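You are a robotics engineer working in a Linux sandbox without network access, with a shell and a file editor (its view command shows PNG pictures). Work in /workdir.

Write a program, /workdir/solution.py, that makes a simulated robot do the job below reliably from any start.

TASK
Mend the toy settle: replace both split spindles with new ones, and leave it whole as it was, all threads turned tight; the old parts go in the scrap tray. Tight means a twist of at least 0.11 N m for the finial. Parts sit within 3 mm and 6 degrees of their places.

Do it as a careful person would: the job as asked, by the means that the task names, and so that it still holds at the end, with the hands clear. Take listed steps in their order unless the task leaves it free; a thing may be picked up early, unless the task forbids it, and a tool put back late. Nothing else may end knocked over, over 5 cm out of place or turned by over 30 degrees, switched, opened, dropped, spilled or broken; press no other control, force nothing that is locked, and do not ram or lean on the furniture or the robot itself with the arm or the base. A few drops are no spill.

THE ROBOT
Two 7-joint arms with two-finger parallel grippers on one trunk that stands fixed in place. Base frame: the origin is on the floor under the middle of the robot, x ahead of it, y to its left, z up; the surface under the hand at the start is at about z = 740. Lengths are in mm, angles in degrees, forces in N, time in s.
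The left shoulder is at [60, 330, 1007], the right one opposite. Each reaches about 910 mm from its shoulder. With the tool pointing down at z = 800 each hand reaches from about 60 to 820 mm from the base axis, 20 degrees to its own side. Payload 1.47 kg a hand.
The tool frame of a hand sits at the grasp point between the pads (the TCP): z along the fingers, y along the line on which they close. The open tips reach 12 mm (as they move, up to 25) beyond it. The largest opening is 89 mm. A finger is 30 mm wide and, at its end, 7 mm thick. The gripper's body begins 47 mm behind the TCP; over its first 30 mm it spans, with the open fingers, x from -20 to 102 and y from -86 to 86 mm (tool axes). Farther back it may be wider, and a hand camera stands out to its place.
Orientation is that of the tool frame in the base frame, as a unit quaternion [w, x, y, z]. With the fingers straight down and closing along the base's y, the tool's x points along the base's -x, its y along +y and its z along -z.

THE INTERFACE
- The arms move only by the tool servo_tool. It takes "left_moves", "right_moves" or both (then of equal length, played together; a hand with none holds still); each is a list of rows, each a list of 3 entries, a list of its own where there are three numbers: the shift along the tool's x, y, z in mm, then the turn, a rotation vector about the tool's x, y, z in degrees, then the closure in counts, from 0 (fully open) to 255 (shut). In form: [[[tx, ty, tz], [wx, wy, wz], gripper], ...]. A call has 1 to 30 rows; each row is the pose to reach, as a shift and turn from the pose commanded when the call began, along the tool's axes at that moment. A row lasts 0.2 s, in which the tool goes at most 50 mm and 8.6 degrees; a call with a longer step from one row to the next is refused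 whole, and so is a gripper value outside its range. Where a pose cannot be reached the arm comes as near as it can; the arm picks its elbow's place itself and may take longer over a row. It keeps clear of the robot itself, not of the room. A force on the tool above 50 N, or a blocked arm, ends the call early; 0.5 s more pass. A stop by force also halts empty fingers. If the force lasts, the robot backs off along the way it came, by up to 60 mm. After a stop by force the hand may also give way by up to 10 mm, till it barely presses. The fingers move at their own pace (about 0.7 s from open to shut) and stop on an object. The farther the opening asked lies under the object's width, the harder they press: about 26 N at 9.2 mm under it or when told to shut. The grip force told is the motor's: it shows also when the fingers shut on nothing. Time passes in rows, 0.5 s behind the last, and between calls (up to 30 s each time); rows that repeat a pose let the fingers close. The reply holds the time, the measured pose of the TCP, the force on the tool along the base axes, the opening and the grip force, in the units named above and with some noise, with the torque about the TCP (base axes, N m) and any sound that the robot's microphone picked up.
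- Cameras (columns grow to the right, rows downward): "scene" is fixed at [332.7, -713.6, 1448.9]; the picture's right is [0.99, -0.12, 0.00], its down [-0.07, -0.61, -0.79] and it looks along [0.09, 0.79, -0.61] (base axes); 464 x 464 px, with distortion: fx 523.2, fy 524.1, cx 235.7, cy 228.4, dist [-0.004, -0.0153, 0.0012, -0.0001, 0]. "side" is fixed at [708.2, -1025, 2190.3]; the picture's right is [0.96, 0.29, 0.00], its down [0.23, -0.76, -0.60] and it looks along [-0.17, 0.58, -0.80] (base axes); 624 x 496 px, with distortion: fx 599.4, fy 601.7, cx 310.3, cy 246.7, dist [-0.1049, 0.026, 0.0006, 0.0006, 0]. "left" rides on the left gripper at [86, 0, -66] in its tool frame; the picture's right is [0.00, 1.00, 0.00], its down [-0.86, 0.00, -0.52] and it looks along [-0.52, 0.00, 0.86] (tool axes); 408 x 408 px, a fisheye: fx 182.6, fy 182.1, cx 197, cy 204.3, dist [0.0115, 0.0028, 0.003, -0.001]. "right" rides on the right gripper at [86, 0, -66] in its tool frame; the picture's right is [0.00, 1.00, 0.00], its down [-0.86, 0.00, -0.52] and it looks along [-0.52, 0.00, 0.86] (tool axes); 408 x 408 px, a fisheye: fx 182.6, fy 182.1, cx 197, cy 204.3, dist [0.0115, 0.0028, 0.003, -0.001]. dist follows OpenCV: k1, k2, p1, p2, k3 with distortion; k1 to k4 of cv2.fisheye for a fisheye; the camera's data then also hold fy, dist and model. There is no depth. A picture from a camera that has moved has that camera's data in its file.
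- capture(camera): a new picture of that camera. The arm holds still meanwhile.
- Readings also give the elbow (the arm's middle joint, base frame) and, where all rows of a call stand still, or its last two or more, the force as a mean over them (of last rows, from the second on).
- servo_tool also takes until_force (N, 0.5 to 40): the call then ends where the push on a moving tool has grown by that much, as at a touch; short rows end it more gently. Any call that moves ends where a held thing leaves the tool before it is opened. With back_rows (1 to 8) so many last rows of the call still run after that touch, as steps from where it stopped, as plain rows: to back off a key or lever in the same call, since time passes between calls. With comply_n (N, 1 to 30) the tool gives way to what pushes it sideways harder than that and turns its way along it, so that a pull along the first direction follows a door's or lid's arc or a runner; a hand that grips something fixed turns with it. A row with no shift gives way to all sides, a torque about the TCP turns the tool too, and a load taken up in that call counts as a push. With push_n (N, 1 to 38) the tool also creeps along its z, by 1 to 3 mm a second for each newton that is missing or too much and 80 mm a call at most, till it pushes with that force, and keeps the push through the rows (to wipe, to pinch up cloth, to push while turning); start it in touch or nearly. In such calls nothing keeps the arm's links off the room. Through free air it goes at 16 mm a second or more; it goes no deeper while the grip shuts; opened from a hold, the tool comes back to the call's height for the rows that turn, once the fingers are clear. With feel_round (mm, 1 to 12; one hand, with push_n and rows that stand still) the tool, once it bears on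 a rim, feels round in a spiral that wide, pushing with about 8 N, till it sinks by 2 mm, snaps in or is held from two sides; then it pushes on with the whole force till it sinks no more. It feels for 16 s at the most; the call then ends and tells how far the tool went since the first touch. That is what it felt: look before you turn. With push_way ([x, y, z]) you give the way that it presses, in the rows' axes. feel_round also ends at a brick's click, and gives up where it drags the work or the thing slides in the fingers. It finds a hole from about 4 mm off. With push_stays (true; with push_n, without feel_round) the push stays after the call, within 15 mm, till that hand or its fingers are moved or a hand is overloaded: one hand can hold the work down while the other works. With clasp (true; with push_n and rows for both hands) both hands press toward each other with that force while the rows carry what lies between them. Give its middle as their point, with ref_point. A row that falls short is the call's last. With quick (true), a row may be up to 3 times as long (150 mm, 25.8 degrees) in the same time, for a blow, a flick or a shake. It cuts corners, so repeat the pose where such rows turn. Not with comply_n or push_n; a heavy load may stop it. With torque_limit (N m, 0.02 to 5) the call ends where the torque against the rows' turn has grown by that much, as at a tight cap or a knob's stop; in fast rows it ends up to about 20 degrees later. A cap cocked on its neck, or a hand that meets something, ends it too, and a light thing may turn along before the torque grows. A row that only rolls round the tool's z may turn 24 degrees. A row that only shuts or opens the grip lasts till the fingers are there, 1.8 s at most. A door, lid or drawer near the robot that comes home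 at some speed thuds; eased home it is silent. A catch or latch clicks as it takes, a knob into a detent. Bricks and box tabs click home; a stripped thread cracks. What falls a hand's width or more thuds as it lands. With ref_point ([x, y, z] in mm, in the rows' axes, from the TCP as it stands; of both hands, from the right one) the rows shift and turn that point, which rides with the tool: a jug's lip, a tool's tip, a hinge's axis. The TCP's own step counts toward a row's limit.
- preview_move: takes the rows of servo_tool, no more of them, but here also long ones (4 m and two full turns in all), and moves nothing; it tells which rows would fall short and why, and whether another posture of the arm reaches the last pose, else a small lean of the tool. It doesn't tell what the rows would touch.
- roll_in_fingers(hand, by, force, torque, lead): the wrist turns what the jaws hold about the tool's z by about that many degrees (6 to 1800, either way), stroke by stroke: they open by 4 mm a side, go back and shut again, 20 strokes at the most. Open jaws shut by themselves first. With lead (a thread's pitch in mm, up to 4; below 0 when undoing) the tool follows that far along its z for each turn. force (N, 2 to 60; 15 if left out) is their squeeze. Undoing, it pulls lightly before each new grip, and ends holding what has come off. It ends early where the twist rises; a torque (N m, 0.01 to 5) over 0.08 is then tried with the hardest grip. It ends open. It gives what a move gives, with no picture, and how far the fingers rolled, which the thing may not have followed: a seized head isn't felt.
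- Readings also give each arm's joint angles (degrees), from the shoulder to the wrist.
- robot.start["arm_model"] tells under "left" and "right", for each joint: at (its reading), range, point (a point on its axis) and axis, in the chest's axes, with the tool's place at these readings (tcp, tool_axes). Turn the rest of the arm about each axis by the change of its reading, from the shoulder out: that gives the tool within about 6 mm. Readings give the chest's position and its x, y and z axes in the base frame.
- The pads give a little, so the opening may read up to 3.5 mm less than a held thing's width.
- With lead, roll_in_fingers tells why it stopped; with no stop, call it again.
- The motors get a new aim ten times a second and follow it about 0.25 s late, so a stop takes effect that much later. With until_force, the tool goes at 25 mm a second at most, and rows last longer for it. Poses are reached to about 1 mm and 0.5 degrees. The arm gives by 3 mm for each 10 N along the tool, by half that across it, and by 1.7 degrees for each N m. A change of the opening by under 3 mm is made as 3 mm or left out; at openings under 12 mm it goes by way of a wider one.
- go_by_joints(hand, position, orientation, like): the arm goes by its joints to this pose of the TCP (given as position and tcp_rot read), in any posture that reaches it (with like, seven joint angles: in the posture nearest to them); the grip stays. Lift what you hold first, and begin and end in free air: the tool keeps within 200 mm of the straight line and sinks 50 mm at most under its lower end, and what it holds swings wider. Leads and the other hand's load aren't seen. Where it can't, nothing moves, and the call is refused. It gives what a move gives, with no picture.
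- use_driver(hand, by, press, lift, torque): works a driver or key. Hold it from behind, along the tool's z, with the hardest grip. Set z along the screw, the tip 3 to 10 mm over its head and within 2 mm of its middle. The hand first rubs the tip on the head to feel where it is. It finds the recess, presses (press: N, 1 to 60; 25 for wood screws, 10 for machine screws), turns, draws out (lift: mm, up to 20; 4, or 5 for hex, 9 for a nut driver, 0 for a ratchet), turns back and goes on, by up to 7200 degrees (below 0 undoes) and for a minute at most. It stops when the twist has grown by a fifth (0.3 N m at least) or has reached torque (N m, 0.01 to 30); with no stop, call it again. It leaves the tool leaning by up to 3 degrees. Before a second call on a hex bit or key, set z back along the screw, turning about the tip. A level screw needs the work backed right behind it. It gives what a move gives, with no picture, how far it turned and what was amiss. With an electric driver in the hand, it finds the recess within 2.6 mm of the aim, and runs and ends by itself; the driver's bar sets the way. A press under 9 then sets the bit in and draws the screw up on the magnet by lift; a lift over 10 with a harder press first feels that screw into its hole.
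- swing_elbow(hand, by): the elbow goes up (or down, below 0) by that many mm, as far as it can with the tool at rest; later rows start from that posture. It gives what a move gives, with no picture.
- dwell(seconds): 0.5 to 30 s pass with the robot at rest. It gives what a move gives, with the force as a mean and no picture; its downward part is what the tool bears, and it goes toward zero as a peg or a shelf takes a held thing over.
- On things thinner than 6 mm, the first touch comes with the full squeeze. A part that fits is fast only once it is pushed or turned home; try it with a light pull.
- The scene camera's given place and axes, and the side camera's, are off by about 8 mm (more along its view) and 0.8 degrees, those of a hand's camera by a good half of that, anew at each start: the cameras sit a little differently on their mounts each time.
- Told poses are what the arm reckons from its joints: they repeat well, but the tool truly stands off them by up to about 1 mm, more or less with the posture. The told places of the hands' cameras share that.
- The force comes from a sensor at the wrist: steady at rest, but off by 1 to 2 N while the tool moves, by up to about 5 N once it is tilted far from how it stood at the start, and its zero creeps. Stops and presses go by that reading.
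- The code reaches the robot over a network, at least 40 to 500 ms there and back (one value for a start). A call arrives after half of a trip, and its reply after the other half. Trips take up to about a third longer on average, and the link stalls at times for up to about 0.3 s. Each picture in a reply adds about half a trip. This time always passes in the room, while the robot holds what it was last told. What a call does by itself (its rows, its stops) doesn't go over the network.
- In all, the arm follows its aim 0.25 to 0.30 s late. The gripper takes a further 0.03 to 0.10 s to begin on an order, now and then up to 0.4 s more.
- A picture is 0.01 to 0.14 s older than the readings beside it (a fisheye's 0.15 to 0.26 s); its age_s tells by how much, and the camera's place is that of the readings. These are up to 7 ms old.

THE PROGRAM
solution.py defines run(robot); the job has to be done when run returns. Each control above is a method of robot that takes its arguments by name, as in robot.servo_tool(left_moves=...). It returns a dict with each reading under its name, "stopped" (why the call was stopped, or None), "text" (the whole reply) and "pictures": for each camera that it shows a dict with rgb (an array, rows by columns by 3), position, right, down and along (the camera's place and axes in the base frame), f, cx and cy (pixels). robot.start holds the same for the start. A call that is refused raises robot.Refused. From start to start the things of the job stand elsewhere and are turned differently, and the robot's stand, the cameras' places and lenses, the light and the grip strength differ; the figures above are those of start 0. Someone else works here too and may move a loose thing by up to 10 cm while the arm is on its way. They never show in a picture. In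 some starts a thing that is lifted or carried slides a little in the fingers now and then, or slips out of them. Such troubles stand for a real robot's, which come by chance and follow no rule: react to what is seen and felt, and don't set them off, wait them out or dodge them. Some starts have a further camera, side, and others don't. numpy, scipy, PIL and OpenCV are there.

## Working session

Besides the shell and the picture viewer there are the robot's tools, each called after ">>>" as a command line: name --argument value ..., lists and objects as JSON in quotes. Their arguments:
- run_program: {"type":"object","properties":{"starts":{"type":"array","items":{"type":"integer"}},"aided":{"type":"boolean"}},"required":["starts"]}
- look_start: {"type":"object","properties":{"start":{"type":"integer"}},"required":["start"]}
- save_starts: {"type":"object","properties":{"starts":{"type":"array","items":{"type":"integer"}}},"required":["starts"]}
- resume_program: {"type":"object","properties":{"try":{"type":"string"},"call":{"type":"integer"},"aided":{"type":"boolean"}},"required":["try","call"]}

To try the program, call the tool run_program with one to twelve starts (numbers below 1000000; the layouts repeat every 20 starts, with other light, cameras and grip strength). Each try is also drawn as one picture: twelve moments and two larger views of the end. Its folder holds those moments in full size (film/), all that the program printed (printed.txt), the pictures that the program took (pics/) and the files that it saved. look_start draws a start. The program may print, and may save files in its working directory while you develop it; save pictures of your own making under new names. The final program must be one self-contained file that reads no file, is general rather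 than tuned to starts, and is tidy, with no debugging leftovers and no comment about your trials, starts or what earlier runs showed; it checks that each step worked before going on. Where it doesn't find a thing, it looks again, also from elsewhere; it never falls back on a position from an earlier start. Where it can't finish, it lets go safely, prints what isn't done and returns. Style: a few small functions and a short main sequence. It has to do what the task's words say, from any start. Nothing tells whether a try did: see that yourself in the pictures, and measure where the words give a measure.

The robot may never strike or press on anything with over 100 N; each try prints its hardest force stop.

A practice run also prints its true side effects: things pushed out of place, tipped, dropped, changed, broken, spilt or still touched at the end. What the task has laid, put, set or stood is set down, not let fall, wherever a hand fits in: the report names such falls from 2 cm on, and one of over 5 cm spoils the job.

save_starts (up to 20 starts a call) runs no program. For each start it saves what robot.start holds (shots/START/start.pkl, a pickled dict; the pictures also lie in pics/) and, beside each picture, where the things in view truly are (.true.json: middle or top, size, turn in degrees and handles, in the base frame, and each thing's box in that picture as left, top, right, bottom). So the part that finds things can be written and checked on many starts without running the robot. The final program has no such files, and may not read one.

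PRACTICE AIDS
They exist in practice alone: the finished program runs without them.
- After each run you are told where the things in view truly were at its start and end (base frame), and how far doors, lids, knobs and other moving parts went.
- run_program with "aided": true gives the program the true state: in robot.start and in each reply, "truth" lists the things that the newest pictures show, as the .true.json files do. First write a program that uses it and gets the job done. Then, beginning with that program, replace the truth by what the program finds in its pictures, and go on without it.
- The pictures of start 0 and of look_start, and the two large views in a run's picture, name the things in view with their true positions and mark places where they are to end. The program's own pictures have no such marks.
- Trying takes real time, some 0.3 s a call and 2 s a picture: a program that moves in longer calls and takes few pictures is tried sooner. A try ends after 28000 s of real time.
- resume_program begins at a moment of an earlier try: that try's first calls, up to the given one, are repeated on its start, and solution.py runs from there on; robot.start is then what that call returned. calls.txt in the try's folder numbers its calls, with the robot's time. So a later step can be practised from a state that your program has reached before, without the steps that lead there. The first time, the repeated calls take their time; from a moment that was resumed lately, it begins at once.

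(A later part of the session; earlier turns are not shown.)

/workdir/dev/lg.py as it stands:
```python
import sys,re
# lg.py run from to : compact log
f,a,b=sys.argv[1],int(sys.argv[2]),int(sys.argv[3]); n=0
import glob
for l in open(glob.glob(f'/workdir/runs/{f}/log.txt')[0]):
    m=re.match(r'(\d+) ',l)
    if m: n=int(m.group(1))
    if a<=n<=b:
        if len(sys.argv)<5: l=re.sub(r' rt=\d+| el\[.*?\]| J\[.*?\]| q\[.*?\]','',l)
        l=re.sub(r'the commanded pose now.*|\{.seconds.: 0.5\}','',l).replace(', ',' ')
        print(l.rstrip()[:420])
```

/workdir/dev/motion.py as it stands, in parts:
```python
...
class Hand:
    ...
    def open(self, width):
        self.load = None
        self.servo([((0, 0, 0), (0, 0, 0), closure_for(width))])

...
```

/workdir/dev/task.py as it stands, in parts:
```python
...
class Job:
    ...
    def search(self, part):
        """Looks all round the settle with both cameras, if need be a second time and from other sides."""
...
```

View /workdir/runs/025_start8/film.png

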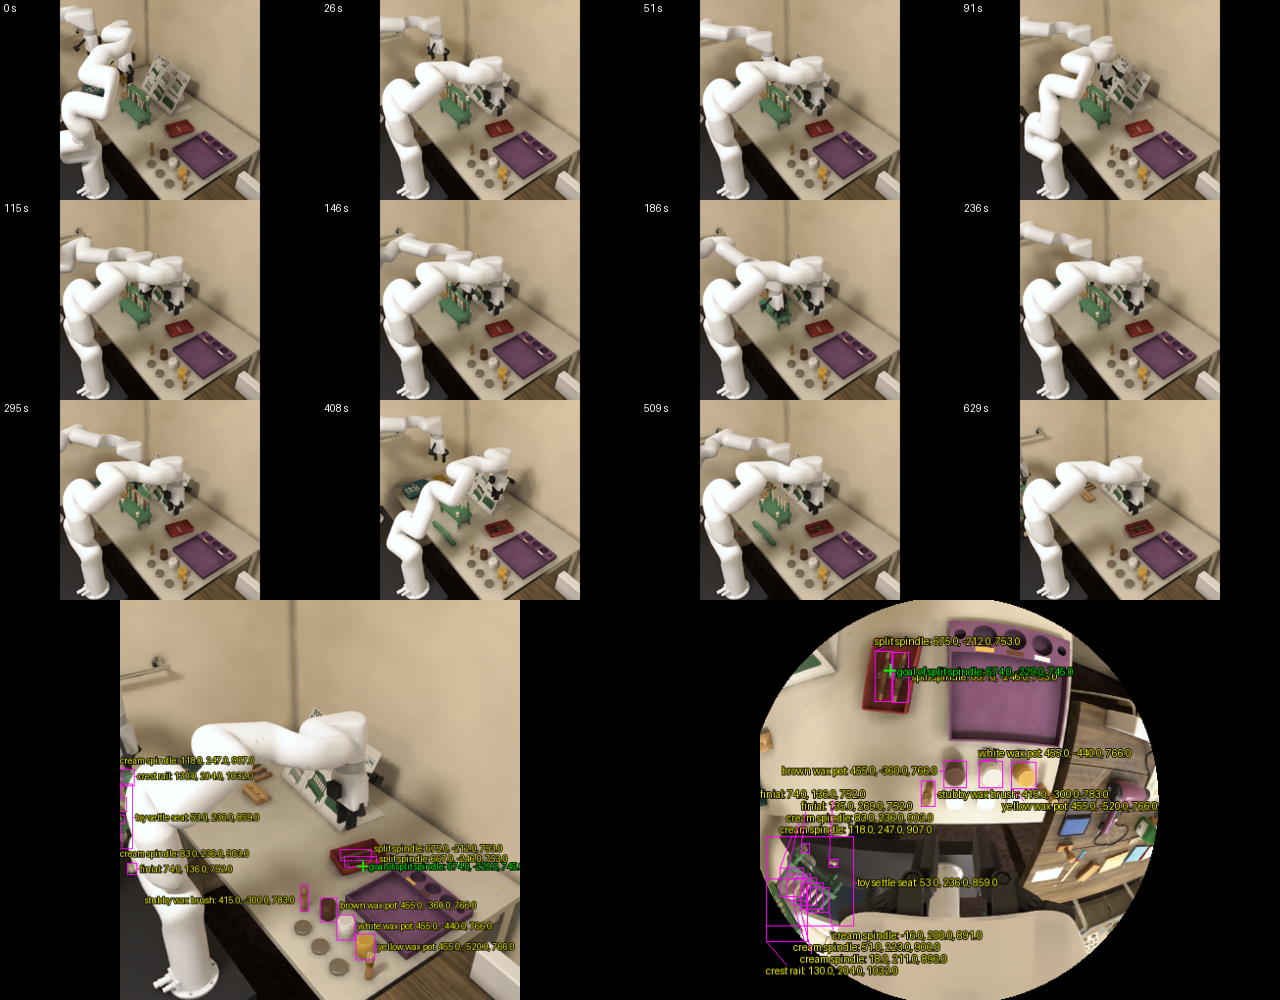

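```bash
cd /workdir; cat > dev/cf.py <<'E'
import glob,re,sys,collections,numpy as np
D=collections.defaultdict(list)
for f in sorted(glob.glob('/workdir/runs/02[1-9]*/log.txt')+glob.glob('/workdir/runs/0[3-9]*/log.txt')):
    tag=None; last={}
    for l in open(f):
        m=re.search(r'capture \w+ (snap_\d+)_(.*)',l)
        if m: tag=m.group(2).split('.')[-1]; snap=m.group(1); first=True
        m=re.match(r'\s+fit (\w+) (\w+) (\[.*?\]) (\[.*?\]) ([\d.]+)',l)
        if m:
            who,name,p,r,s=m.group(1),m.group(2),np.array(eval(m.group(3))),eval(m.group(4))[2],float(m.group(5))
            key='SEAT' if name=='SETTLE' else name
            if who=='confirm' and key in last:
                D[(tag,name)].append((s,np.linalg.norm((p-last[key][0])[:2]),r-last[key][1],f[14:-8],snap))
            elif who=='seen_in':
                if key not in last or last[key][3]!=snap or s>last[key][2]: last[key]=(p,r,s,snap)
for k,v in D.items():
    a=np.array([x[:3] for x in v]); print(k,len(v),'share',np.percentile(a[:,0],[0,10,50,100]).round(2),'shift',np.percentile(a[:,1],[50,90,100]).round(1),'yaw',np.percentile(np.abs(a[:,2]),[50,90,100]).round(1))
    if k[0]=='put_on_rail':
        for x in v: print('    ',round(x[0],2),round(x[1],1),round(x[2],1),x[3],x[4])
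E
python3 dev/cf.py
```

```text
('take_both_finials', 'SETTLE') 116 share [0.35 0.39 0.47 0.55] shift [0.3 0.6 0.9] yaw [0.1 0.2 0.4]
('take_off_finial', 'SETTLE') 72 share [0.63 0.67 0.71 0.75] shift [0.2 0.4 0.6] yaw [0.  0.1 0.1]
('take_off_rail', 'SETTLE') 36 share [0.5  0.52 0.56 0.6 ] shift [0.3 0.5 0.7] yaw [0.  0.1 0.1]
('scrap_spindle', 'SEAT') 45 share [0.25 0.39 0.47 0.61] shift [0.7 1.5 2.6] yaw [0.1 0.3 0.4]
('scrap_spindle', 'TRAY') 44 share [0.73 0.78 0.82 0.92] shift [0.7 1.1 1.5] yaw [0.  0.1 0.1]
('take_new_spindle', 'BLOCK') 76 share [0.42 0.48 0.54 0.87] shift [0.4 0.8 1.3] yaw [0.1 0.5 1.3]
('fit_spindle', 'SEAT') 49 share [0.49 0.55 0.6  0.72] shift [1.4 2.2 6. ] yaw [0.1 0.2 0.3]
('put_on_rail', 'SEAT') 23 share [0.17 0.34 0.38 0.4 ] shift [0.8 1.7 2.2] yaw [0.1 0.3 2.6]
     0.38 0.5 0.1 021_start27 snap_053
     0.39 1.0 0.1 021_start36 snap_053
     0.34 0.8 0.1 021_start37 snap_053
     0.37 1.2 0.2 021_start40 snap_053
     0.34 1.5 0.1 021_start43 snap_053
     0.36 0.5 0.1 021_start45 snap_053
     0.37 0.9 0.1 021_start46 snap_053
     0.4 0.7 0.1 021_start47 snap_053
     0.38 1.2 0.3 021_start48 snap_053
     0.38 1.3 0.3 021_start49 snap_053
     0.39 0.3 0.3 021_start49 snap_055
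     0.39 0.6 0.1 025_start19 snap_066
     0.39 1.7 0.1 025_start20 snap_053
     0.39 0.3 0.2 025_start28 snap_053
     0.39 0.2 0.2 025_start34 snap_053
     0.34 1.6 0.2 025_start35 snap_053
     0.38 0.6 0.1 025_start39 snap_053
     0.37 0.1 0.1 025_start5 snap_053
     0.38 0.9 0.0 025_start50 snap_053
     0.37 0.5 0.0 025_start51 snap_053
     0.4 0.3 0.0 025_start52 snap_053
     0.4 2.1 0.1 025_start53 snap_066
     0.17 2.2 2.6 025_start8 snap_053
('pull_spindle', 'SEAT') 24 share [0.39 0.41 0.48 0.58] shift [0.5 1.2 2.2] yaw [0.1 0.3 0.5]
('take_rail', 'LOOSE_RAIL') 28 share [0.89 0.9  0.98 1.  ] shift [0.5 1.  1.2] yaw [0.  0.1 0.1]
```

```bash
cd /workdir; python3 dev/lg.py 025_start20 355 495 | grep -v "fit seen_in" | cut -c1-230 | grep -v "^      T [^f]*$"
```

```text
355 dwell  t=594.8 l [378.5 -52.1 1005.2] F[-0.2 0.4 0.6] T[-0.09 -0.05 -0.01] w44.8/0.1
356 capture left snap_054_take_finial.hover.find
357 servo {'until_force': 5} t=600.4 l [378.0 -51.6 900.0] F[-0.4 0.5 0.6] T[-0.1 -0.08 0.0] w44.8/0.1
358 dwell  t=601.5 l [378.1 -51.6 900.3] F[-0.2 0.3 0.4] T[-0.07 -0.06 0.0] w44.8/0.1
359 capture left snap_055_put_on_finial.take_finial.standing_finial
      fit standing_finial KNOB [379.9 -51.0 828.0] [-0.0 -0.0 -0.0] 0.94
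360 servo {'until_force': 5} t=604.1 l [380.2 -50.3 856.6] F[-0.2 0.4 0.6] T[-0.09 -0.06 0.0] w44.8/0.0
361 servo  t=605.4 l [380.1 -50.2 856.7] F[-0.2 0.3 0.5] T[-0.08 -0.06 0.0] w24.3/28.1
362 servo  t=606.7 l [380.4 -50.9 876.6] F[-0.2 0.3 0.4] T[-0.08 -0.06 0.0] w24.3/28.0
      T finial [381 -50 864] 131 0
363 servo  t=609.1 l [379.7 -50.4 1002.2] F[-0.3 0.5 0.3] T[-0.09 -0.07 -0.01] w24.3/28.3
      T finial [380 -50 990] 131 0
364 servo  t=614.3 l [379.8 -50.4 1001.8] F[-0.2 0.5 0.3] T[-0.09 -0.07 -0.01] w24.3/27.5
      T finial [381 -49 989] 45 0
365 servo  t=616.2 l [447.2 -67.1 1002.7] F[-0.3 0.4 0.2] T[-0.08 -0.07 0.0] w24.3/27.9
      T finial [448 -65 990] 45 1
366 dwell  t=617.3 l [447.2 -67.2 1002.6] F[-0.1 0.3 0.4] T[-0.07 -0.04 0.0] w24.3/27.7
367 capture left snap_056_put_on_finial.hover.find
368 dwell  t=618.8 l [447.1 -67.2 1002.6] F[-0.4 0.3 0.2] T[-0.08 -0.08 0.0] w24.3/28.2
369 servo {'until_force': 5} t=620.2 l [451.9 -66.9 986.5] F[0.0 0.3 0.1] T[-0.07 -0.03 0.0] w24.3/28.0
      T finial [453 -65 974] 45 0
370 servo {'until_force': 3.0} t=624.6 l [451.9 -67.3 971.4] F[-0.2 0.5 1.1] T[-0.08 -0.05 0.0] w24.3/27.9 stopped in row 19 (left hand): the force on the tool changed by as much as was asked;
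      T finial [453 -65 959] 45 0
371 servo  t=625.8 l [451.9 -67.0 974.3] F[0.0 0.4 0.4] T[-0.08 -0.02 0.0] w24.3/28.5
      T finial [453 -65 962] 45 1
372 servo  t=627.1 l [447.0 -67.4 974.5] F[-0.2 0.5 0.2] T[-0.09 -0.06 0.0] w24.3/28.3
      T finial [448 -66 962] 45 1
373 servo {'until_force': 3.0} t=629.3 l [446.9 -68.2 968.3] F[0.0 -0.3 1.0] T[-0.08 -0.03 -0.01] w24.3/27.5 stopped in row 8 (left hand): the force on the tool changed by as much as was asked;
      T cream  [447 42 867] -89 0; cream  [448 -30 867] -75 0; cream  [448 6 867] -89 0; crest  [448 42 928] -90 0; finial [448 -66 956] 45 0; toy se [411 41 841] -89 0
374 servo {'torque_limit': 0.08} t=632.6 l [447.3 -67.9 967.7] F[0.5 -1.7 -0.9] T[-0.04 -0.03 0.01] w24.3/27.4
      T cream  [447 -31 868] -75 0; cream  [447 41 867] -90 0; cream  [447 5 868] -90 0; cream  [448 76 867] -75 0; crest  [448 41 928] -90 0; finial [380 133 844] 101 0; finial [448 -67 955] 122 0; toy se [411 41 841] -90 0
375 servo  t=633.9 l [446.7 -66.9 968.8] F[-0.2 1.4 -4.3] T[-0.19 -0.01 0.01] w24.3/27.6
      T cream  [447 -31 869] -75 0; cream  [447 113 868] -90 0; cream  [447 41 868] -90 0; cream  [447 6 868] -90 0; cream  [447 77 868] -75 0; crest  [447 42 929] -90 0; finial [447 -66 956] 122 0; toy se [411 41 842] -90 0
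376 dwell  t=635.0 l [446.7 -67.5 969.6] F[-0.2 0.9 -4.6] T[-0.18 -0.02 0.01] w24.3/28.1
      T cream  [447 -32 869] -75 1; cream  [447 112 868] -90 1; cream  [447 40 868] -90 1; cream  [447 5 869] -90 1; cream  [448 76 868] -75 1; crest  [448 41 929] -90 1; finial [380 132 844] 101 1; finial [447 -67 957] 122 0; toy
377 servo  t=636.3 l [446.7 -68.6 968.5] F[0.3 -1.9 -1.5] T[-0.11 -0.04 0.02] w24.3/27.5
      T cream  [447 -32 868] -75 0; cream  [447 112 868] -90 0; cream  [447 4 868] -90 0; cream  [447 40 868] -90 0; cream  [448 75 868] -75 0; crest  [448 40 928] -90 0; finial [380 132 844] 101 0; finial [447 -68 956] 122 0; toy
378 servo  t=640.0 l [446.8 -67.5 967.8] F[-0.1 0.1 0.3] T[-0.04 -0.03 0.0] w38.1/0.1
      T cream  [447 -32 867] -75 0; cream  [447 112 867] -90 0; cream  [447 4 867] -90 0; cream  [447 40 867] -90 0; cream  [448 76 867] -75 0; finial [447 -68 955] 122 0; toy se [411 40 841] -90 0
379 servo {'torque_limit': 0.08} t=643.5 l [447.3 -66.8 967.1] F[-1.5 2.8 0.6] T[-0.14 0.05 0.02] w24.8/27.9
      T cream  [448 114 868] -90 0; cream  [448 42 868] -89 0; cream  [449 -30 868] -75 0; cream  [449 6 868] -89 0; cream  [449 77 868] -74 0; crest  [449 42 928] -90 0; finial [381 133 844] 101 0; finial [450 -66 954] -160 0; to
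380 servo  t=647.1 l [446.6 -67.5 967.0] F[0.2 0.4 0.2] T[-0.09 0.0 -0.01] w38.1/0.1
      T cream  [447 113 867] -90 0; cream  [448 42 867] -89 0; cream  [448 6 867] -89 0; cream  [448 77 867] -74 0; cream  [449 -30 867] -75 0; crest  [448 42 928] -90 0; finial [380 133 844] 101 0; finial [449 -66 954] -160 0; to
381 servo {'torque_limit': 0.08} t=651.2 l [447.4 -67.9 966.4] F[0.5 -1.8 0.3] T[-0.06 -0.05 -0.01] w24.3/28.2
      T cream  [448 -31 868] -75 0; cream  [448 112 867] -90 0; cream  [448 41 867] -90 0; cream  [448 5 868] -90 0; cream  [448 76 867] -75 0; crest  [448 41 928] -90 0; finial [381 133 844] 101 0; finial [448 -67 954] -83 0
382 servo  t=654.8 l [447.2 -66.9 966.3] F[-0.1 0.3 0.3] T[-0.07 -0.05 -0.01] w38.1/0.0
      T cream  [448 -31 867] -75 0; cream  [448 5 867] -90 0; finial [448 -67 954] -82 0
383 servo {'torque_limit': 0.08} t=659.1 l [446.4 -67.1 965.5] F[-0.9 1.4 0.4] T[-0.02 -0.08 0.01] w24.8/27.7
      T cream  [448 113 867] -90 0; cream  [448 6 867] -89 0; cream  [448 77 867] -75 0; finial [449 -67 953] -4 0; toy se [412 41 842] -90 0
384 servo  t=662.7 l [446.9 -67.1 965.5] F[-0.1 0.5 0.2] T[-0.09 -0.05 -0.01] w38.1/0.0
      T finial [448 -67 953] -4 0; toy se [412 41 841] -90 0
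385 servo {'torque_limit': 0.08} t=666.6 l [446.4 -67.7 964.9] F[-0.2 0.3 0.2] T[-0.08 -0.01 -0.02] w24.3/27.8
      T cream  [448 5 867] -90 0; finial [448 -67 952] 73 0
386 servo  t=670.2 l [447.1 -67.1 964.5] F[-0.1 0.5 0.2] T[-0.09 -0.04 -0.01] w38.1/0.0
387 servo {'torque_limit': 0.08} t=674.4 l [447.2 -67.3 963.6] F[-0.3 0.4 0.2] T[-0.07 -0.02 -0.02] w24.8/27.6
      T cream  [449 -31 867] -75 0; cream  [449 6 867] -89 0; cream  [449 77 867] -75 0; finial [449 -67 951] 151 0
388 servo  t=678.1 l [447.1 -67.1 963.5] F[0.1 0.5 0.5] T[-0.09 -0.01 -0.01] w38.1/0.1
389 servo {'torque_limit': 0.08} t=682.2 l [446.6 -67.8 962.9] F[-0.5 -0.6 0.4] T[-0.11 -0.11 0.01] w24.3/28.0
      T cream  [448 -31 867] -75 0; cream  [448 5 867] -90 0; cream  [448 76 867] -75 0; finial [448 -67 950] -131 0; toy se [412 41 842] -90 0
390 servo  t=685.9 l [446.9 -67.6 963.0] F[0.1 0.3 0.2] T[-0.08 -0.01 -0.01] w38.1/0.2
      T finial [448 -67 950] -130 0; toy se [412 41 841] -90 0
391 servo {'torque_limit': 0.08} t=688.8 l [446.9 -68.0 962.4] F[0.3 0.4 0.2] T[-0.03 0.05 -0.06] w24.8/27.3 stopped in row 10 (left hand): the torque grew by the amount asked; the commanded pose is now the measured one
      T finial [448 -67 950] 40 0
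392 servo  t=689.9 l [446.9 -68.0 962.4] F[0.0 0.1 0.2] T[-0.05 -0.03 -0.01] w40.0/0.1
393 servo  t=691.0 l [447.0 -67.8 1009.9] F[0.1 0.3 0.1] T[-0.08 0.0 0.0] w40.0/0.0
394 servo  t=691.8 l [447.1 -68.0 1010.1] F[0.2 0.2 0.0] T[-0.06 0.01 -0.01] w45.1/0.0
395 servo  t=692.7 l [446.7 -68.6 1054.4] F[0.0 0.4 -0.2] T[-0.08 -0.03 -0.01] w45.1/0.1
396 go_by {'position': [375.40513578268883 131.548839447854 1055.0] 'orientation': [0.0 -0.0070246629819386 0.9999753267506104 0.0] 'like': [32.1753652271014 -20.68808620741079 1.3773785351782804e-12 123.12409449905142 -0.00350847
397 servo  t=696.6 l [374.8 130.8 1005.0] F[0.3 -0.2 0.2] T[-0.03 0.04 -0.01] w45.1/0.1
398 dwell  t=697.7 l [375.5 131.1 1005.3] F[0.1 0.3 0.2] T[-0.07 -0.01 -0.01] w45.1/0.0
399 capture left snap_057_take_finial.hover.find
400 servo {'until_force': 5} t=703.2 l [378.4 132.0 900.1] F[0.2 0.3 0.5] T[-0.07 0.01 0.0] w45.1/0.1
401 dwell  t=704.2 l [378.3 132.1 900.4] F[0.0 0.4 0.5] T[-0.09 -0.01 0.0] w45.1/0.2
402 capture left snap_058_put_on_finial.take_finial.standing_finial
      fit standing_finial KNOB [381.3 132.1 828.0] [-0.0 -0.0 -0.0] 0.94
403 servo {'until_force': 5} t=706.9 l [380.7 131.0 856.5] F[0.2 0.3 0.6] T[-0.08 0.01 -0.01] w45.1/0.1
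404 servo  t=707.9 l [381.7 131.9 857.7] F[0.2 0.4 0.4] T[-0.09 0.0 -0.01] w45.1/0.1
405 servo  t=709.3 l [381.2 132.8 856.7] F[0.2 0.3 0.3] T[-0.08 0.02 -0.01] w24.3/27.9
406 servo  t=710.5 l [381.9 132.3 876.9] F[0.2 0.3 0.1] T[-0.07 0.0 -0.01] w24.3/27.7
      T finial [381 133 864] 101 0
407 servo  t=713.0 l [381.5 132.3 1002.7] F[0.1 0.4 0.1] T[-0.08 0.0 -0.01] w24.3/28.4
      T finial [381 133 990] 101 0
408 servo  t=718.6 l [381.5 132.5 1002.6] F[0.0 0.4 0.4] T[-0.09 -0.02 -0.01] w24.3/27.5
      T finial [382 134 990] 37 0
409 swing {'by': 150} t=719.7 l [381.7 132.3 1002.6] F[0.0 0.3 0.2] T[-0.08 -0.02 -0.01] w24.3/27.6 left hand out of reach approached as far as the arm can: row 1
      T finial [382 134 990] 36 0
410 servo  t=721.5 l [447.2 148.9 1001.4] F[0.1 0.2 0.2] T[-0.06 -0.01 0.0] w24.3/28.2
      T finial [447 151 989] 36 0
411 dwell  t=722.6 l [446.8 148.8 1001.4] F[0.1 0.3 0.3] T[-0.08 -0.01 0.0] w24.3/28.4
412 capture left snap_059_put_on_finial.hover.find
413 dwell  t=724.2 l [446.8 148.8 1001.4] F[0.0 0.3 0.2] T[-0.08 -0.01 0.0] w24.3/27.9
414 servo {'until_force': 5} t=725.7 l [450.9 150.1 987.0] F[0.1 0.3 0.3] T[-0.08 -0.01 -0.01] w24.3/27.3
      T finial [451 152 974] 36 0
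415 servo {'until_force': 3.0} t=730.1 l [451.4 149.9 971.5] F[0.1 0.4 0.7] T[-0.09 -0.02 -0.01] w24.3/27.9 stopped in row 19 (left hand): the force on the tool changed by as much as was asked;
      T finial [452 152 959] 36 0
416 servo  t=731.4 l [451.0 150.0 974.4] F[0.3 0.4 0.3] T[-0.1 0.01 0.0] w24.3/28.0
      T finial [451 152 962] 36 0
417 servo  t=732.6 l [447.4 147.8 974.9] F[0.0 0.4 0.4] T[-0.1 -0.02 -0.01] w24.3/27.6
      T finial [448 150 962] 36 0
418 servo {'until_force': 3.0} t=734.5 l [447.0 148.6 971.5] F[-0.1 0.4 0.9] T[-0.09 -0.02 -0.01] w24.3/28.2 stopped in row 7 (left hand): the force on the tool changed by as much as was asked;
      T cream  [449 76 867] -75 0; finial [447 151 959] 36 0
419 servo {'push_n': 7} t=736.0 l [447.4 148.2 971.4] F[-1.2 1.9 7.4] T[-0.07 0.02 -0.01] w24.3/28.3
      T finial [448 150 959] 37 0; toy se [412 41 842] -90 0
420 servo  t=737.3 l [446.7 148.1 969.3] F[-0.8 1.1 0.3] T[-0.06 0.07 -0.01] w24.3/27.8
      T cream  [447 114 867] -89 0; cream  [448 42 867] -89 0; cream  [448 7 867] -89 0; cream  [448 78 867] -74 0; cream  [449 -30 867] -75 0; crest  [448 42 928] -89 0; finial [447 150 957] 37 0; finial [449 -66 950] 41 0; toy s
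421 servo  t=738.5 l [447.9 148.4 976.0] F[-0.1 0.3 0.2] T[-0.07 -0.04 -0.01] w24.3/27.7
      T finial [448 151 963] 37 0
422 servo  t=739.7 l [449.1 148.1 974.7] F[0.1 0.3 0.3] T[-0.08 -0.01 -0.02] w24.3/27.8
      T finial [450 150 962] 37 0
423 servo {'until_force': 3.0} t=741.9 l [449.3 148.3 971.7] F[0.0 0.2 0.9] T[-0.1 -0.01 -0.01] w24.3/28.1 stopped in row 8 (left hand): the force on the tool changed by as much as was asked;
      T finial [450 150 959] 37 0
424 servo {'push_n': 7} t=743.3 l [449.7 148.1 971.6] F[-1.2 2.0 7.5] T[-0.04 0.08 -0.01] w24.3/27.7
      T cream  [449 7 867] -89 0; finial [450 -66 950] 41 0; toy se [412 42 842] -89 0
425 servo  t=744.6 l [449.7 148.0 971.7] F[-0.4 0.4 3.1] T[-0.08 -0.01 0.0] w24.3/27.6
      T cream  [448 6 867] -89 0; finial [449 -66 950] 41 0; toy se [412 42 841] -89 0
426 servo  t=745.9 l [447.4 150.6 972.4] F[0.1 0.4 0.2] T[-0.08 -0.02 -0.01] w24.3/28.0
      T finial [448 152 960] 37 0
427 servo {'until_force': 3.0} t=747.0 l [447.6 150.2 971.5] F[0.3 0.1 0.6] T[-0.05 0.0 -0.01] w24.3/27.9 stopped in row 3 (left hand): the force on the tool changed by as much as was asked;
      T finial [448 152 959] 37 0
428 servo {'push_n': 7} t=748.5 l [448.3 150.2 971.4] F[-1.4 1.3 7.6] T[-0.06 0.06 -0.01] w24.3/28.1
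      T cream  [448 114 868] -89 0; cream  [448 42 868] -89 0; cream  [448 78 868] -74 0; cream  [449 -30 868] -75 0; cream  [449 7 868] -89 0; finial [449 152 959] 37 0; finial [450 -66 950] 41 0; toy se [412 42 842] -89 0
429 servo  t=749.7 l [447.9 150.0 971.4] F[-0.3 0.4 3.0] T[-0.05 0.01 -0.01] w24.3/28.0
      T cream  [447 114 867] -89 0; cream  [448 42 867] -89 0; cream  [448 6 867] -89 0; cream  [448 78 867] -74 0; cream  [449 -30 867] -75 0; finial [448 152 959] 37 0; finial [449 -66 950] 41 0; toy se [412 42 841] -89 0
430 servo  t=750.9 l [447.6 150.2 973.3] F[0.0 0.3 0.3] T[-0.07 -0.03 -0.01] w24.3/27.5
      T finial [448 152 961] 37 0
431 servo  t=752.2 l [446.7 149.7 974.4] F[0.0 0.4 0.5] T[-0.08 -0.03 -0.01] w24.3/28.3
      T finial [447 152 962] 37 0
432 servo {'until_force': 3.0} t=754.3 l [446.1 149.4 968.9] F[-0.8 0.0 -0.5] T[-0.02 -0.13 0.0] w24.3/27.6 stopped in row 8 (left hand): the force on the tool changed by as much as was asked;
      T cream  [447 115 867] -89 0; cream  [448 44 867] -89 0; cream  [448 79 867] -74 0; cream  [449 -29 867] -74 0; cream  [449 8 867] -89 0; crest  [448 44 928] -89 0; finial [446 151 956] 37 0; finial [450 -64 950] 41 0; toy s
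433 servo {'torque_limit': 0.08} t=757.5 l [446.7 149.7 970.1] F[0.8 0.5 0.1] T[-0.08 -0.02 0.0] w24.3/28.1
      T cream  [448 114 867] -90 0; cream  [448 42 867] -89 0; cream  [448 78 867] -74 0; cream  [449 -30 867] -75 0; cream  [449 6 867] -89 0; crest  [448 42 928] -90 0; finial [447 150 956] 116 0; finial [450 -66 950] 41 0; toy 
434 servo  t=758.8 l [446.2 149.6 971.3] F[-0.3 -0.5 -4.4] T[0.03 -0.04 -0.01] w24.3/27.7
      T cream  [447 114 868] -89 0; cream  [448 43 868] -89 0; cream  [448 78 868] -74 0; cream  [449 -29 868] -75 0; cream  [449 7 868] -89 0; crest  [448 42 929] -89 0; finial [447 150 957] 116 0; toy se [412 42 842] -89 0
435 dwell  t=759.9 l [446.5 149.7 971.5] F[-0.1 -0.4 -4.6] T[0.09 0.0 0.0] w24.3/28.2
      T cream  [448 115 869] -89 0; cream  [448 79 868] -74 0; crest  [448 43 929] -89 0; finial [450 -65 950] 41 0; toy se [413 43 842] -89 0
436 servo  t=761.1 l [446.7 150.5 970.3] F[0.6 2.6 0.0] T[-0.06 -0.01 0.0] w24.3/28.1
      T cream  [448 115 867] -89 0; cream  [448 43 867] -89 0; cream  [449 -29 867] -75 0; cream  [449 7 867] -89 0; cream  [449 79 867] -74 0; crest  [448 43 928] -90 0; finial [447 151 956] 116 0; toy se [413 43 841] -89 0
437 servo  t=764.5 l [445.8 150.2 969.7] F[0.1 0.4 0.3] T[-0.07 -0.02 -0.01] w38.1/0.0
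438 servo {'torque_limit': 0.08} t=768.8 l [446.7 149.6 969.1] F[-0.1 1.0 0.4] T[-0.08 -0.04 0.01] w24.8/27.6
      T cream  [447 114 867] -89 0; cream  [448 42 867] -89 0; cream  [448 7 867] -89 0; cream  [448 78 867] -74 0; cream  [449 -30 867] -75 0; crest  [448 42 928] -89 0; finial [447 150 955] -167 0; finial [449 -66 950] 41 0; toy
439 servo  t=772.5 l [446.5 149.2 968.6] F[0.1 0.6 0.3] T[-0.12 -0.02 -0.01] w38.4/0.1
440 servo {'torque_limit': 0.08} t=776.7 l [446.2 149.7 968.0] F[-0.1 0.4 0.5] T[-0.05 -0.03 -0.02] w24.3/28.0
      T cream  [447 114 867] -90 0; crest  [448 42 928] -90 0; finial [447 150 954] -88 0
441 servo  t=780.2 l [446.4 149.9 968.5] F[-0.2 0.7 0.6] T[-0.14 -0.07 -0.01] w38.1/0.0
442 servo {'torque_limit': 0.08} t=784.4 l [446.3 149.7 968.0] F[0.0 0.7 0.4] T[-0.08 0.01 0.01] w24.8/28.5
      T cream  [448 114 867] -90 0; finial [447 150 953] -11 0; toy se [412 42 841] -90 0
443 servo  t=788.2 l [446.1 149.7 967.7] F[0.2 0.4 0.3] T[-0.09 -0.01 0.0] w38.4/0.1
444 servo {'torque_limit': 0.08} t=791.6 l [446.2 149.8 966.9] F[-1.1 -0.2 0.6] T[-0.14 0.1 -0.01] w24.3/27.9
      T cream  [448 114 868] -90 0; cream  [448 43 868] -89 0; cream  [448 78 868] -74 0; cream  [449 -29 868] -75 0; cream  [449 7 868] -89 0; crest  [448 43 928] -90 0; finial [447 151 953] 68 0; finial [449 -65 950] 41 0; toy s
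445 servo  t=795.2 l [446.7 149.3 966.7] F[0.4 0.1 0.6] T[-0.06 0.02 0.0] w38.1/0.0
446 servo {'torque_limit': 0.08} t=798.7 l [446.5 150.0 965.6] F[0.5 -0.1 0.5] T[0.0 -0.05 -0.02] w24.8/27.6
      T cream  [448 -29 867] -75 0; finial [447 151 952] 145 0; toy se [412 42 841] -90 0
447 servo  t=802.3 l [446.5 149.7 965.4] F[0.3 0.6 -0.1] T[-0.12 0.03 0.0] w38.1/0.1
448 servo {'torque_limit': 0.08} t=807.4 l [446.4 149.9 965.5] F[0.4 0.5 1.0] T[-0.11 0.01 -0.01] w24.3/28.1
      T finial [447 151 951] -136 0
449 servo  t=811.0 l [446.3 149.5 965.2] F[0.4 0.5 0.5] T[-0.1 0.03 0.0] w38.1/0.1
450 servo {'torque_limit': 0.08} t=815.1 l [446.8 150.0 964.5] F[0.1 0.7 0.4] T[-0.14 0.01 -0.01] w24.3/27.9
      T finial [447 151 950] -59 0
451 servo  t=818.7 l [446.1 149.6 964.4] F[0.0 0.5 0.7] T[-0.12 -0.01 -0.01] w38.1/0.0
452 servo {'torque_limit': 0.08} t=821.5 l [446.2 150.0 964.3] F[0.8 1.1 0.4] T[-0.05 0.07 -0.04] w24.3/28.1 stopped in row 7 (left hand): the torque grew by the amount asked; the commanded pose is now the measured one
      T cream  [448 114 867] -90 0; cream  [448 43 867] -90 0; finial [447 151 950] -157 0
453 servo  t=822.5 l [446.2 150.0 964.3] F[0.2 0.6 0.4] T[-0.13 0.01 -0.01] w40.0/0.1
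454 servo  t=823.6 l [445.8 150.5 1009.9] F[0.3 0.5 0.4] T[-0.11 0.01 0.0] w40.0/0.0
455 servo  t=824.4 l [446.0 150.4 1010.1] F[0.3 0.5 0.6] T[-0.11 0.02 -0.01] w40.0/0.0
456 servo  t=825.3 l [445.9 150.3 1055.1] F[0.2 0.3 0.6] T[-0.07 0.02 -0.01] w40.0/0.0
457 go_by {'position': [447.19103954527884 148.1986929113725 1055.0] 'orientation': [0.0 0.5342856118699741 0.8453040192432113 0.0] 'like': [25.148696208471254 -10.023086348371647 4.712639080134887e-17 113.27700400804919 -0.002324
458 servo  t=829.2 l [447.1 148.7 1004.5] F[0.3 0.6 0.3] T[-0.13 0.04 0.0] w40.0/0.1
459 dwell  t=830.3 l [446.6 148.7 1005.2] F[0.2 0.4 0.5] T[-0.09 0.01 0.0] w40.0/0.1
460 capture left snap_060_take_both_finials.hover.find
461 servo {'until_force': 5} t=833.2 l [446.4 150.0 963.4] F[0.4 0.2 0.6] T[-0.08 0.04 0.0] w40.0/0.0
462 dwell  t=834.3 l [446.4 150.3 963.4] F[0.2 0.4 0.5] T[-0.09 0.02 0.0] w40.0/0.0
463 capture left snap_061_attempt.tighten_finials.take_both_finials
      fit confirm SETTLE [412.0 41.8 740.0] [0.0 0.0 0.7] 0.47
464 servo  t=835.6 r [411.1 -359.5 1060.2] F[-0.2 -0.1 0.1] T[0.01 -0.02 0.01] w40.3/0.0
465 go_by {'position': [449.1227834200844 -65.92247074539941 1055.0] 'orientation': [0.0 0.8468109418328594 -0.5318940014628344 0.0] 'like': [34.14931874745225 -1.80702092108562 -8.690385644049708e-16 104.53257505616547 0.00511388
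466 servo  t=839.6 r [448.5 -66.4 1005.0] F[-0.2 -0.2 0.0] T[0.04 -0.01 0.01] w40.3/0.1
467 dwell  t=840.7 r [448.7 -66.5 1005.3] F[-0.3 -0.2 0.2] T[0.03 -0.03 0.01] w40.3/0.0
468 capture right snap_062_take_both_finials.hover.find
469 servo {'until_force': 5} t=843.8 r [448.6 -65.8 963.0] F[-0.3 -0.2 0.3] T[0.03 -0.02 0.01] w40.3/0.0
470 dwell  t=844.9 r [448.7 -65.8 963.3] F[-0.3 -0.1 0.2] T[0.03 -0.02 0.02] w40.3/0.1
471 capture right snap_063_attempt.tighten_finials.take_both_finials
      fit confirm SETTLE [411.8 41.8 740.0] [0.0 -0.0 0.3] 0.38
472 servo  t=846.1 l [446.4 150.3 963.4] F[0.5 0.3 0.7] T[-0.07 0.03 0.0] w24.8/28.1
473 servo  t=847.3 r [448.8 -65.8 963.3] F[0.0 -0.1 0.3] T[0.03 -0.06 0.05] w24.3/27.5
474 servo  t=848.4 l [446.4 150.3 963.4] F[0.5 0.2 0.7] T[-0.07 0.04 0.05] w24.8/27.5
      T finial [447 151 950] -161 0
475 servo  t=849.4 l [446.5 150.3 963.4] F[0.4 0.4 0.6] T[-0.1 0.03 0.06] w24.8/27.6
      T finial [447 151 950] -165 0
476 servo  t=850.5 l [446.5 150.3 963.4] F[0.4 0.4 0.6] T[-0.1 0.03 0.08] w24.8/28.1
      T finial [447 151 950] -169 0
477 servo  t=851.5 l [446.6 150.3 963.4] F[0.5 0.1 0.6] T[-0.08 0.05 0.11] w24.8/28.4
      T finial [447 151 950] -173 0
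478 servo  t=852.5 l [446.6 150.3 963.4] F[0.8 -0.1 0.3] T[-0.07 0.08 0.2] w24.8/28.5
      T finial [447 151 950] -177 0
479 servo  t=853.6 l [446.7 150.4 963.4] F[-0.5 0.5 0.9] T[-0.1 0.02 0.16] w24.8/27.2
      T finial [447 151 950] -179 0
480 servo  t=854.6 r [448.7 -65.8 963.3] F[-0.1 -0.3 0.4] T[0.03 -0.03 0.1] w24.3/28.1
      T finial [449 -65 950] 37 0
481 servo  t=855.6 r [448.6 -65.8 963.3] F[-0.5 -0.6 0.4] T[0.02 -0.03 0.14] w24.3/28.0
      T finial [449 -65 950] 33 0
482 servo  t=856.7 r [448.6 -65.8 963.3] F[-0.3 -0.2 0.4] T[0.02 0.02 0.11] w24.3/28.0
      T finial [448 151 950] -179 0; finial [449 -65 950] 29 0
483 servo  t=857.7 r [448.4 -65.9 963.3] F[-1.1 -0.7 0.6] T[0.01 -0.05 0.2] w24.3/27.8
      T cream  [448 -30 867] -75 0; cream  [448 78 867] -75 0; finial [448 -65 950] 25 0
484 servo  t=858.8 r [448.4 -65.7 963.3] F[-0.8 -0.2 0.7] T[-0.03 0.04 0.22] w24.3/27.4
      T cream  [448 7 867] -90 0; crest  [448 42 928] -90 0; finial [448 -65 950] 22 0
485 servo  t=859.8 l [446.7 150.2 963.4] F[0.5 0.1 0.3] T[-0.05 0.06 0.0] w38.1/0.2
486 servo  t=861.1 r [448.3 -65.8 963.3] F[-0.3 -0.1 0.3] T[0.02 -0.03 0.02] w38.1/0.1
487 servo  t=862.7 l [446.1 150.8 1055.3] F[0.6 0.1 0.1] T[-0.04 0.06 -0.01] w38.1/0.1
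488 servo  t=864.4 r [448.4 -66.3 1054.7] F[-0.1 -0.2 0.1] T[0.03 0.0 0.01] w38.1/0.0
489 servo  t=865.2 r [448.5 -66.3 1059.8] F[-0.2 -0.1 0.0] T[0.02 -0.02 0.01] w38.1/0.0
490 go_by {'position': [411.84223301826773 -357.96940357845585 1060.0] 'orientation': [0.0 1.0 6.123233995736766e-17 0.0] 'like': [-4.555172059053771 -24.529535253242063 1.6190230999855097e-18 125.43837967977375 0.0062391842119902
491 servo  t=869.3 r [412.5 -357.7 1060.1] F[-0.2 -0.1 0.1] T[0.02 -0.02 0.01] w38.1/0.1
492 go_by {'position': [396.8034233950831 51.972135795209226 1055.0] 'orientation': [0.0 0.08307765049662395 0.9965430768350965 0.0] 'like': [39.535627342997465 -8.293045194310412 1.1380070446659454e-14 111.52138512862763 -0.00174
493 servo  t=876.2 l [397.0 51.4 1020.3] F[0.7 -0.1 0.5] T[-0.02 0.08 -0.01] w38.4/0.0
494 dwell  t=877.3 l [397.0 51.5 1020.2] F[0.2 0.1 0.6] T[-0.05 0.01 0.0] w38.1/0.0
495 capture left snap_064_inspect.hover.find
```

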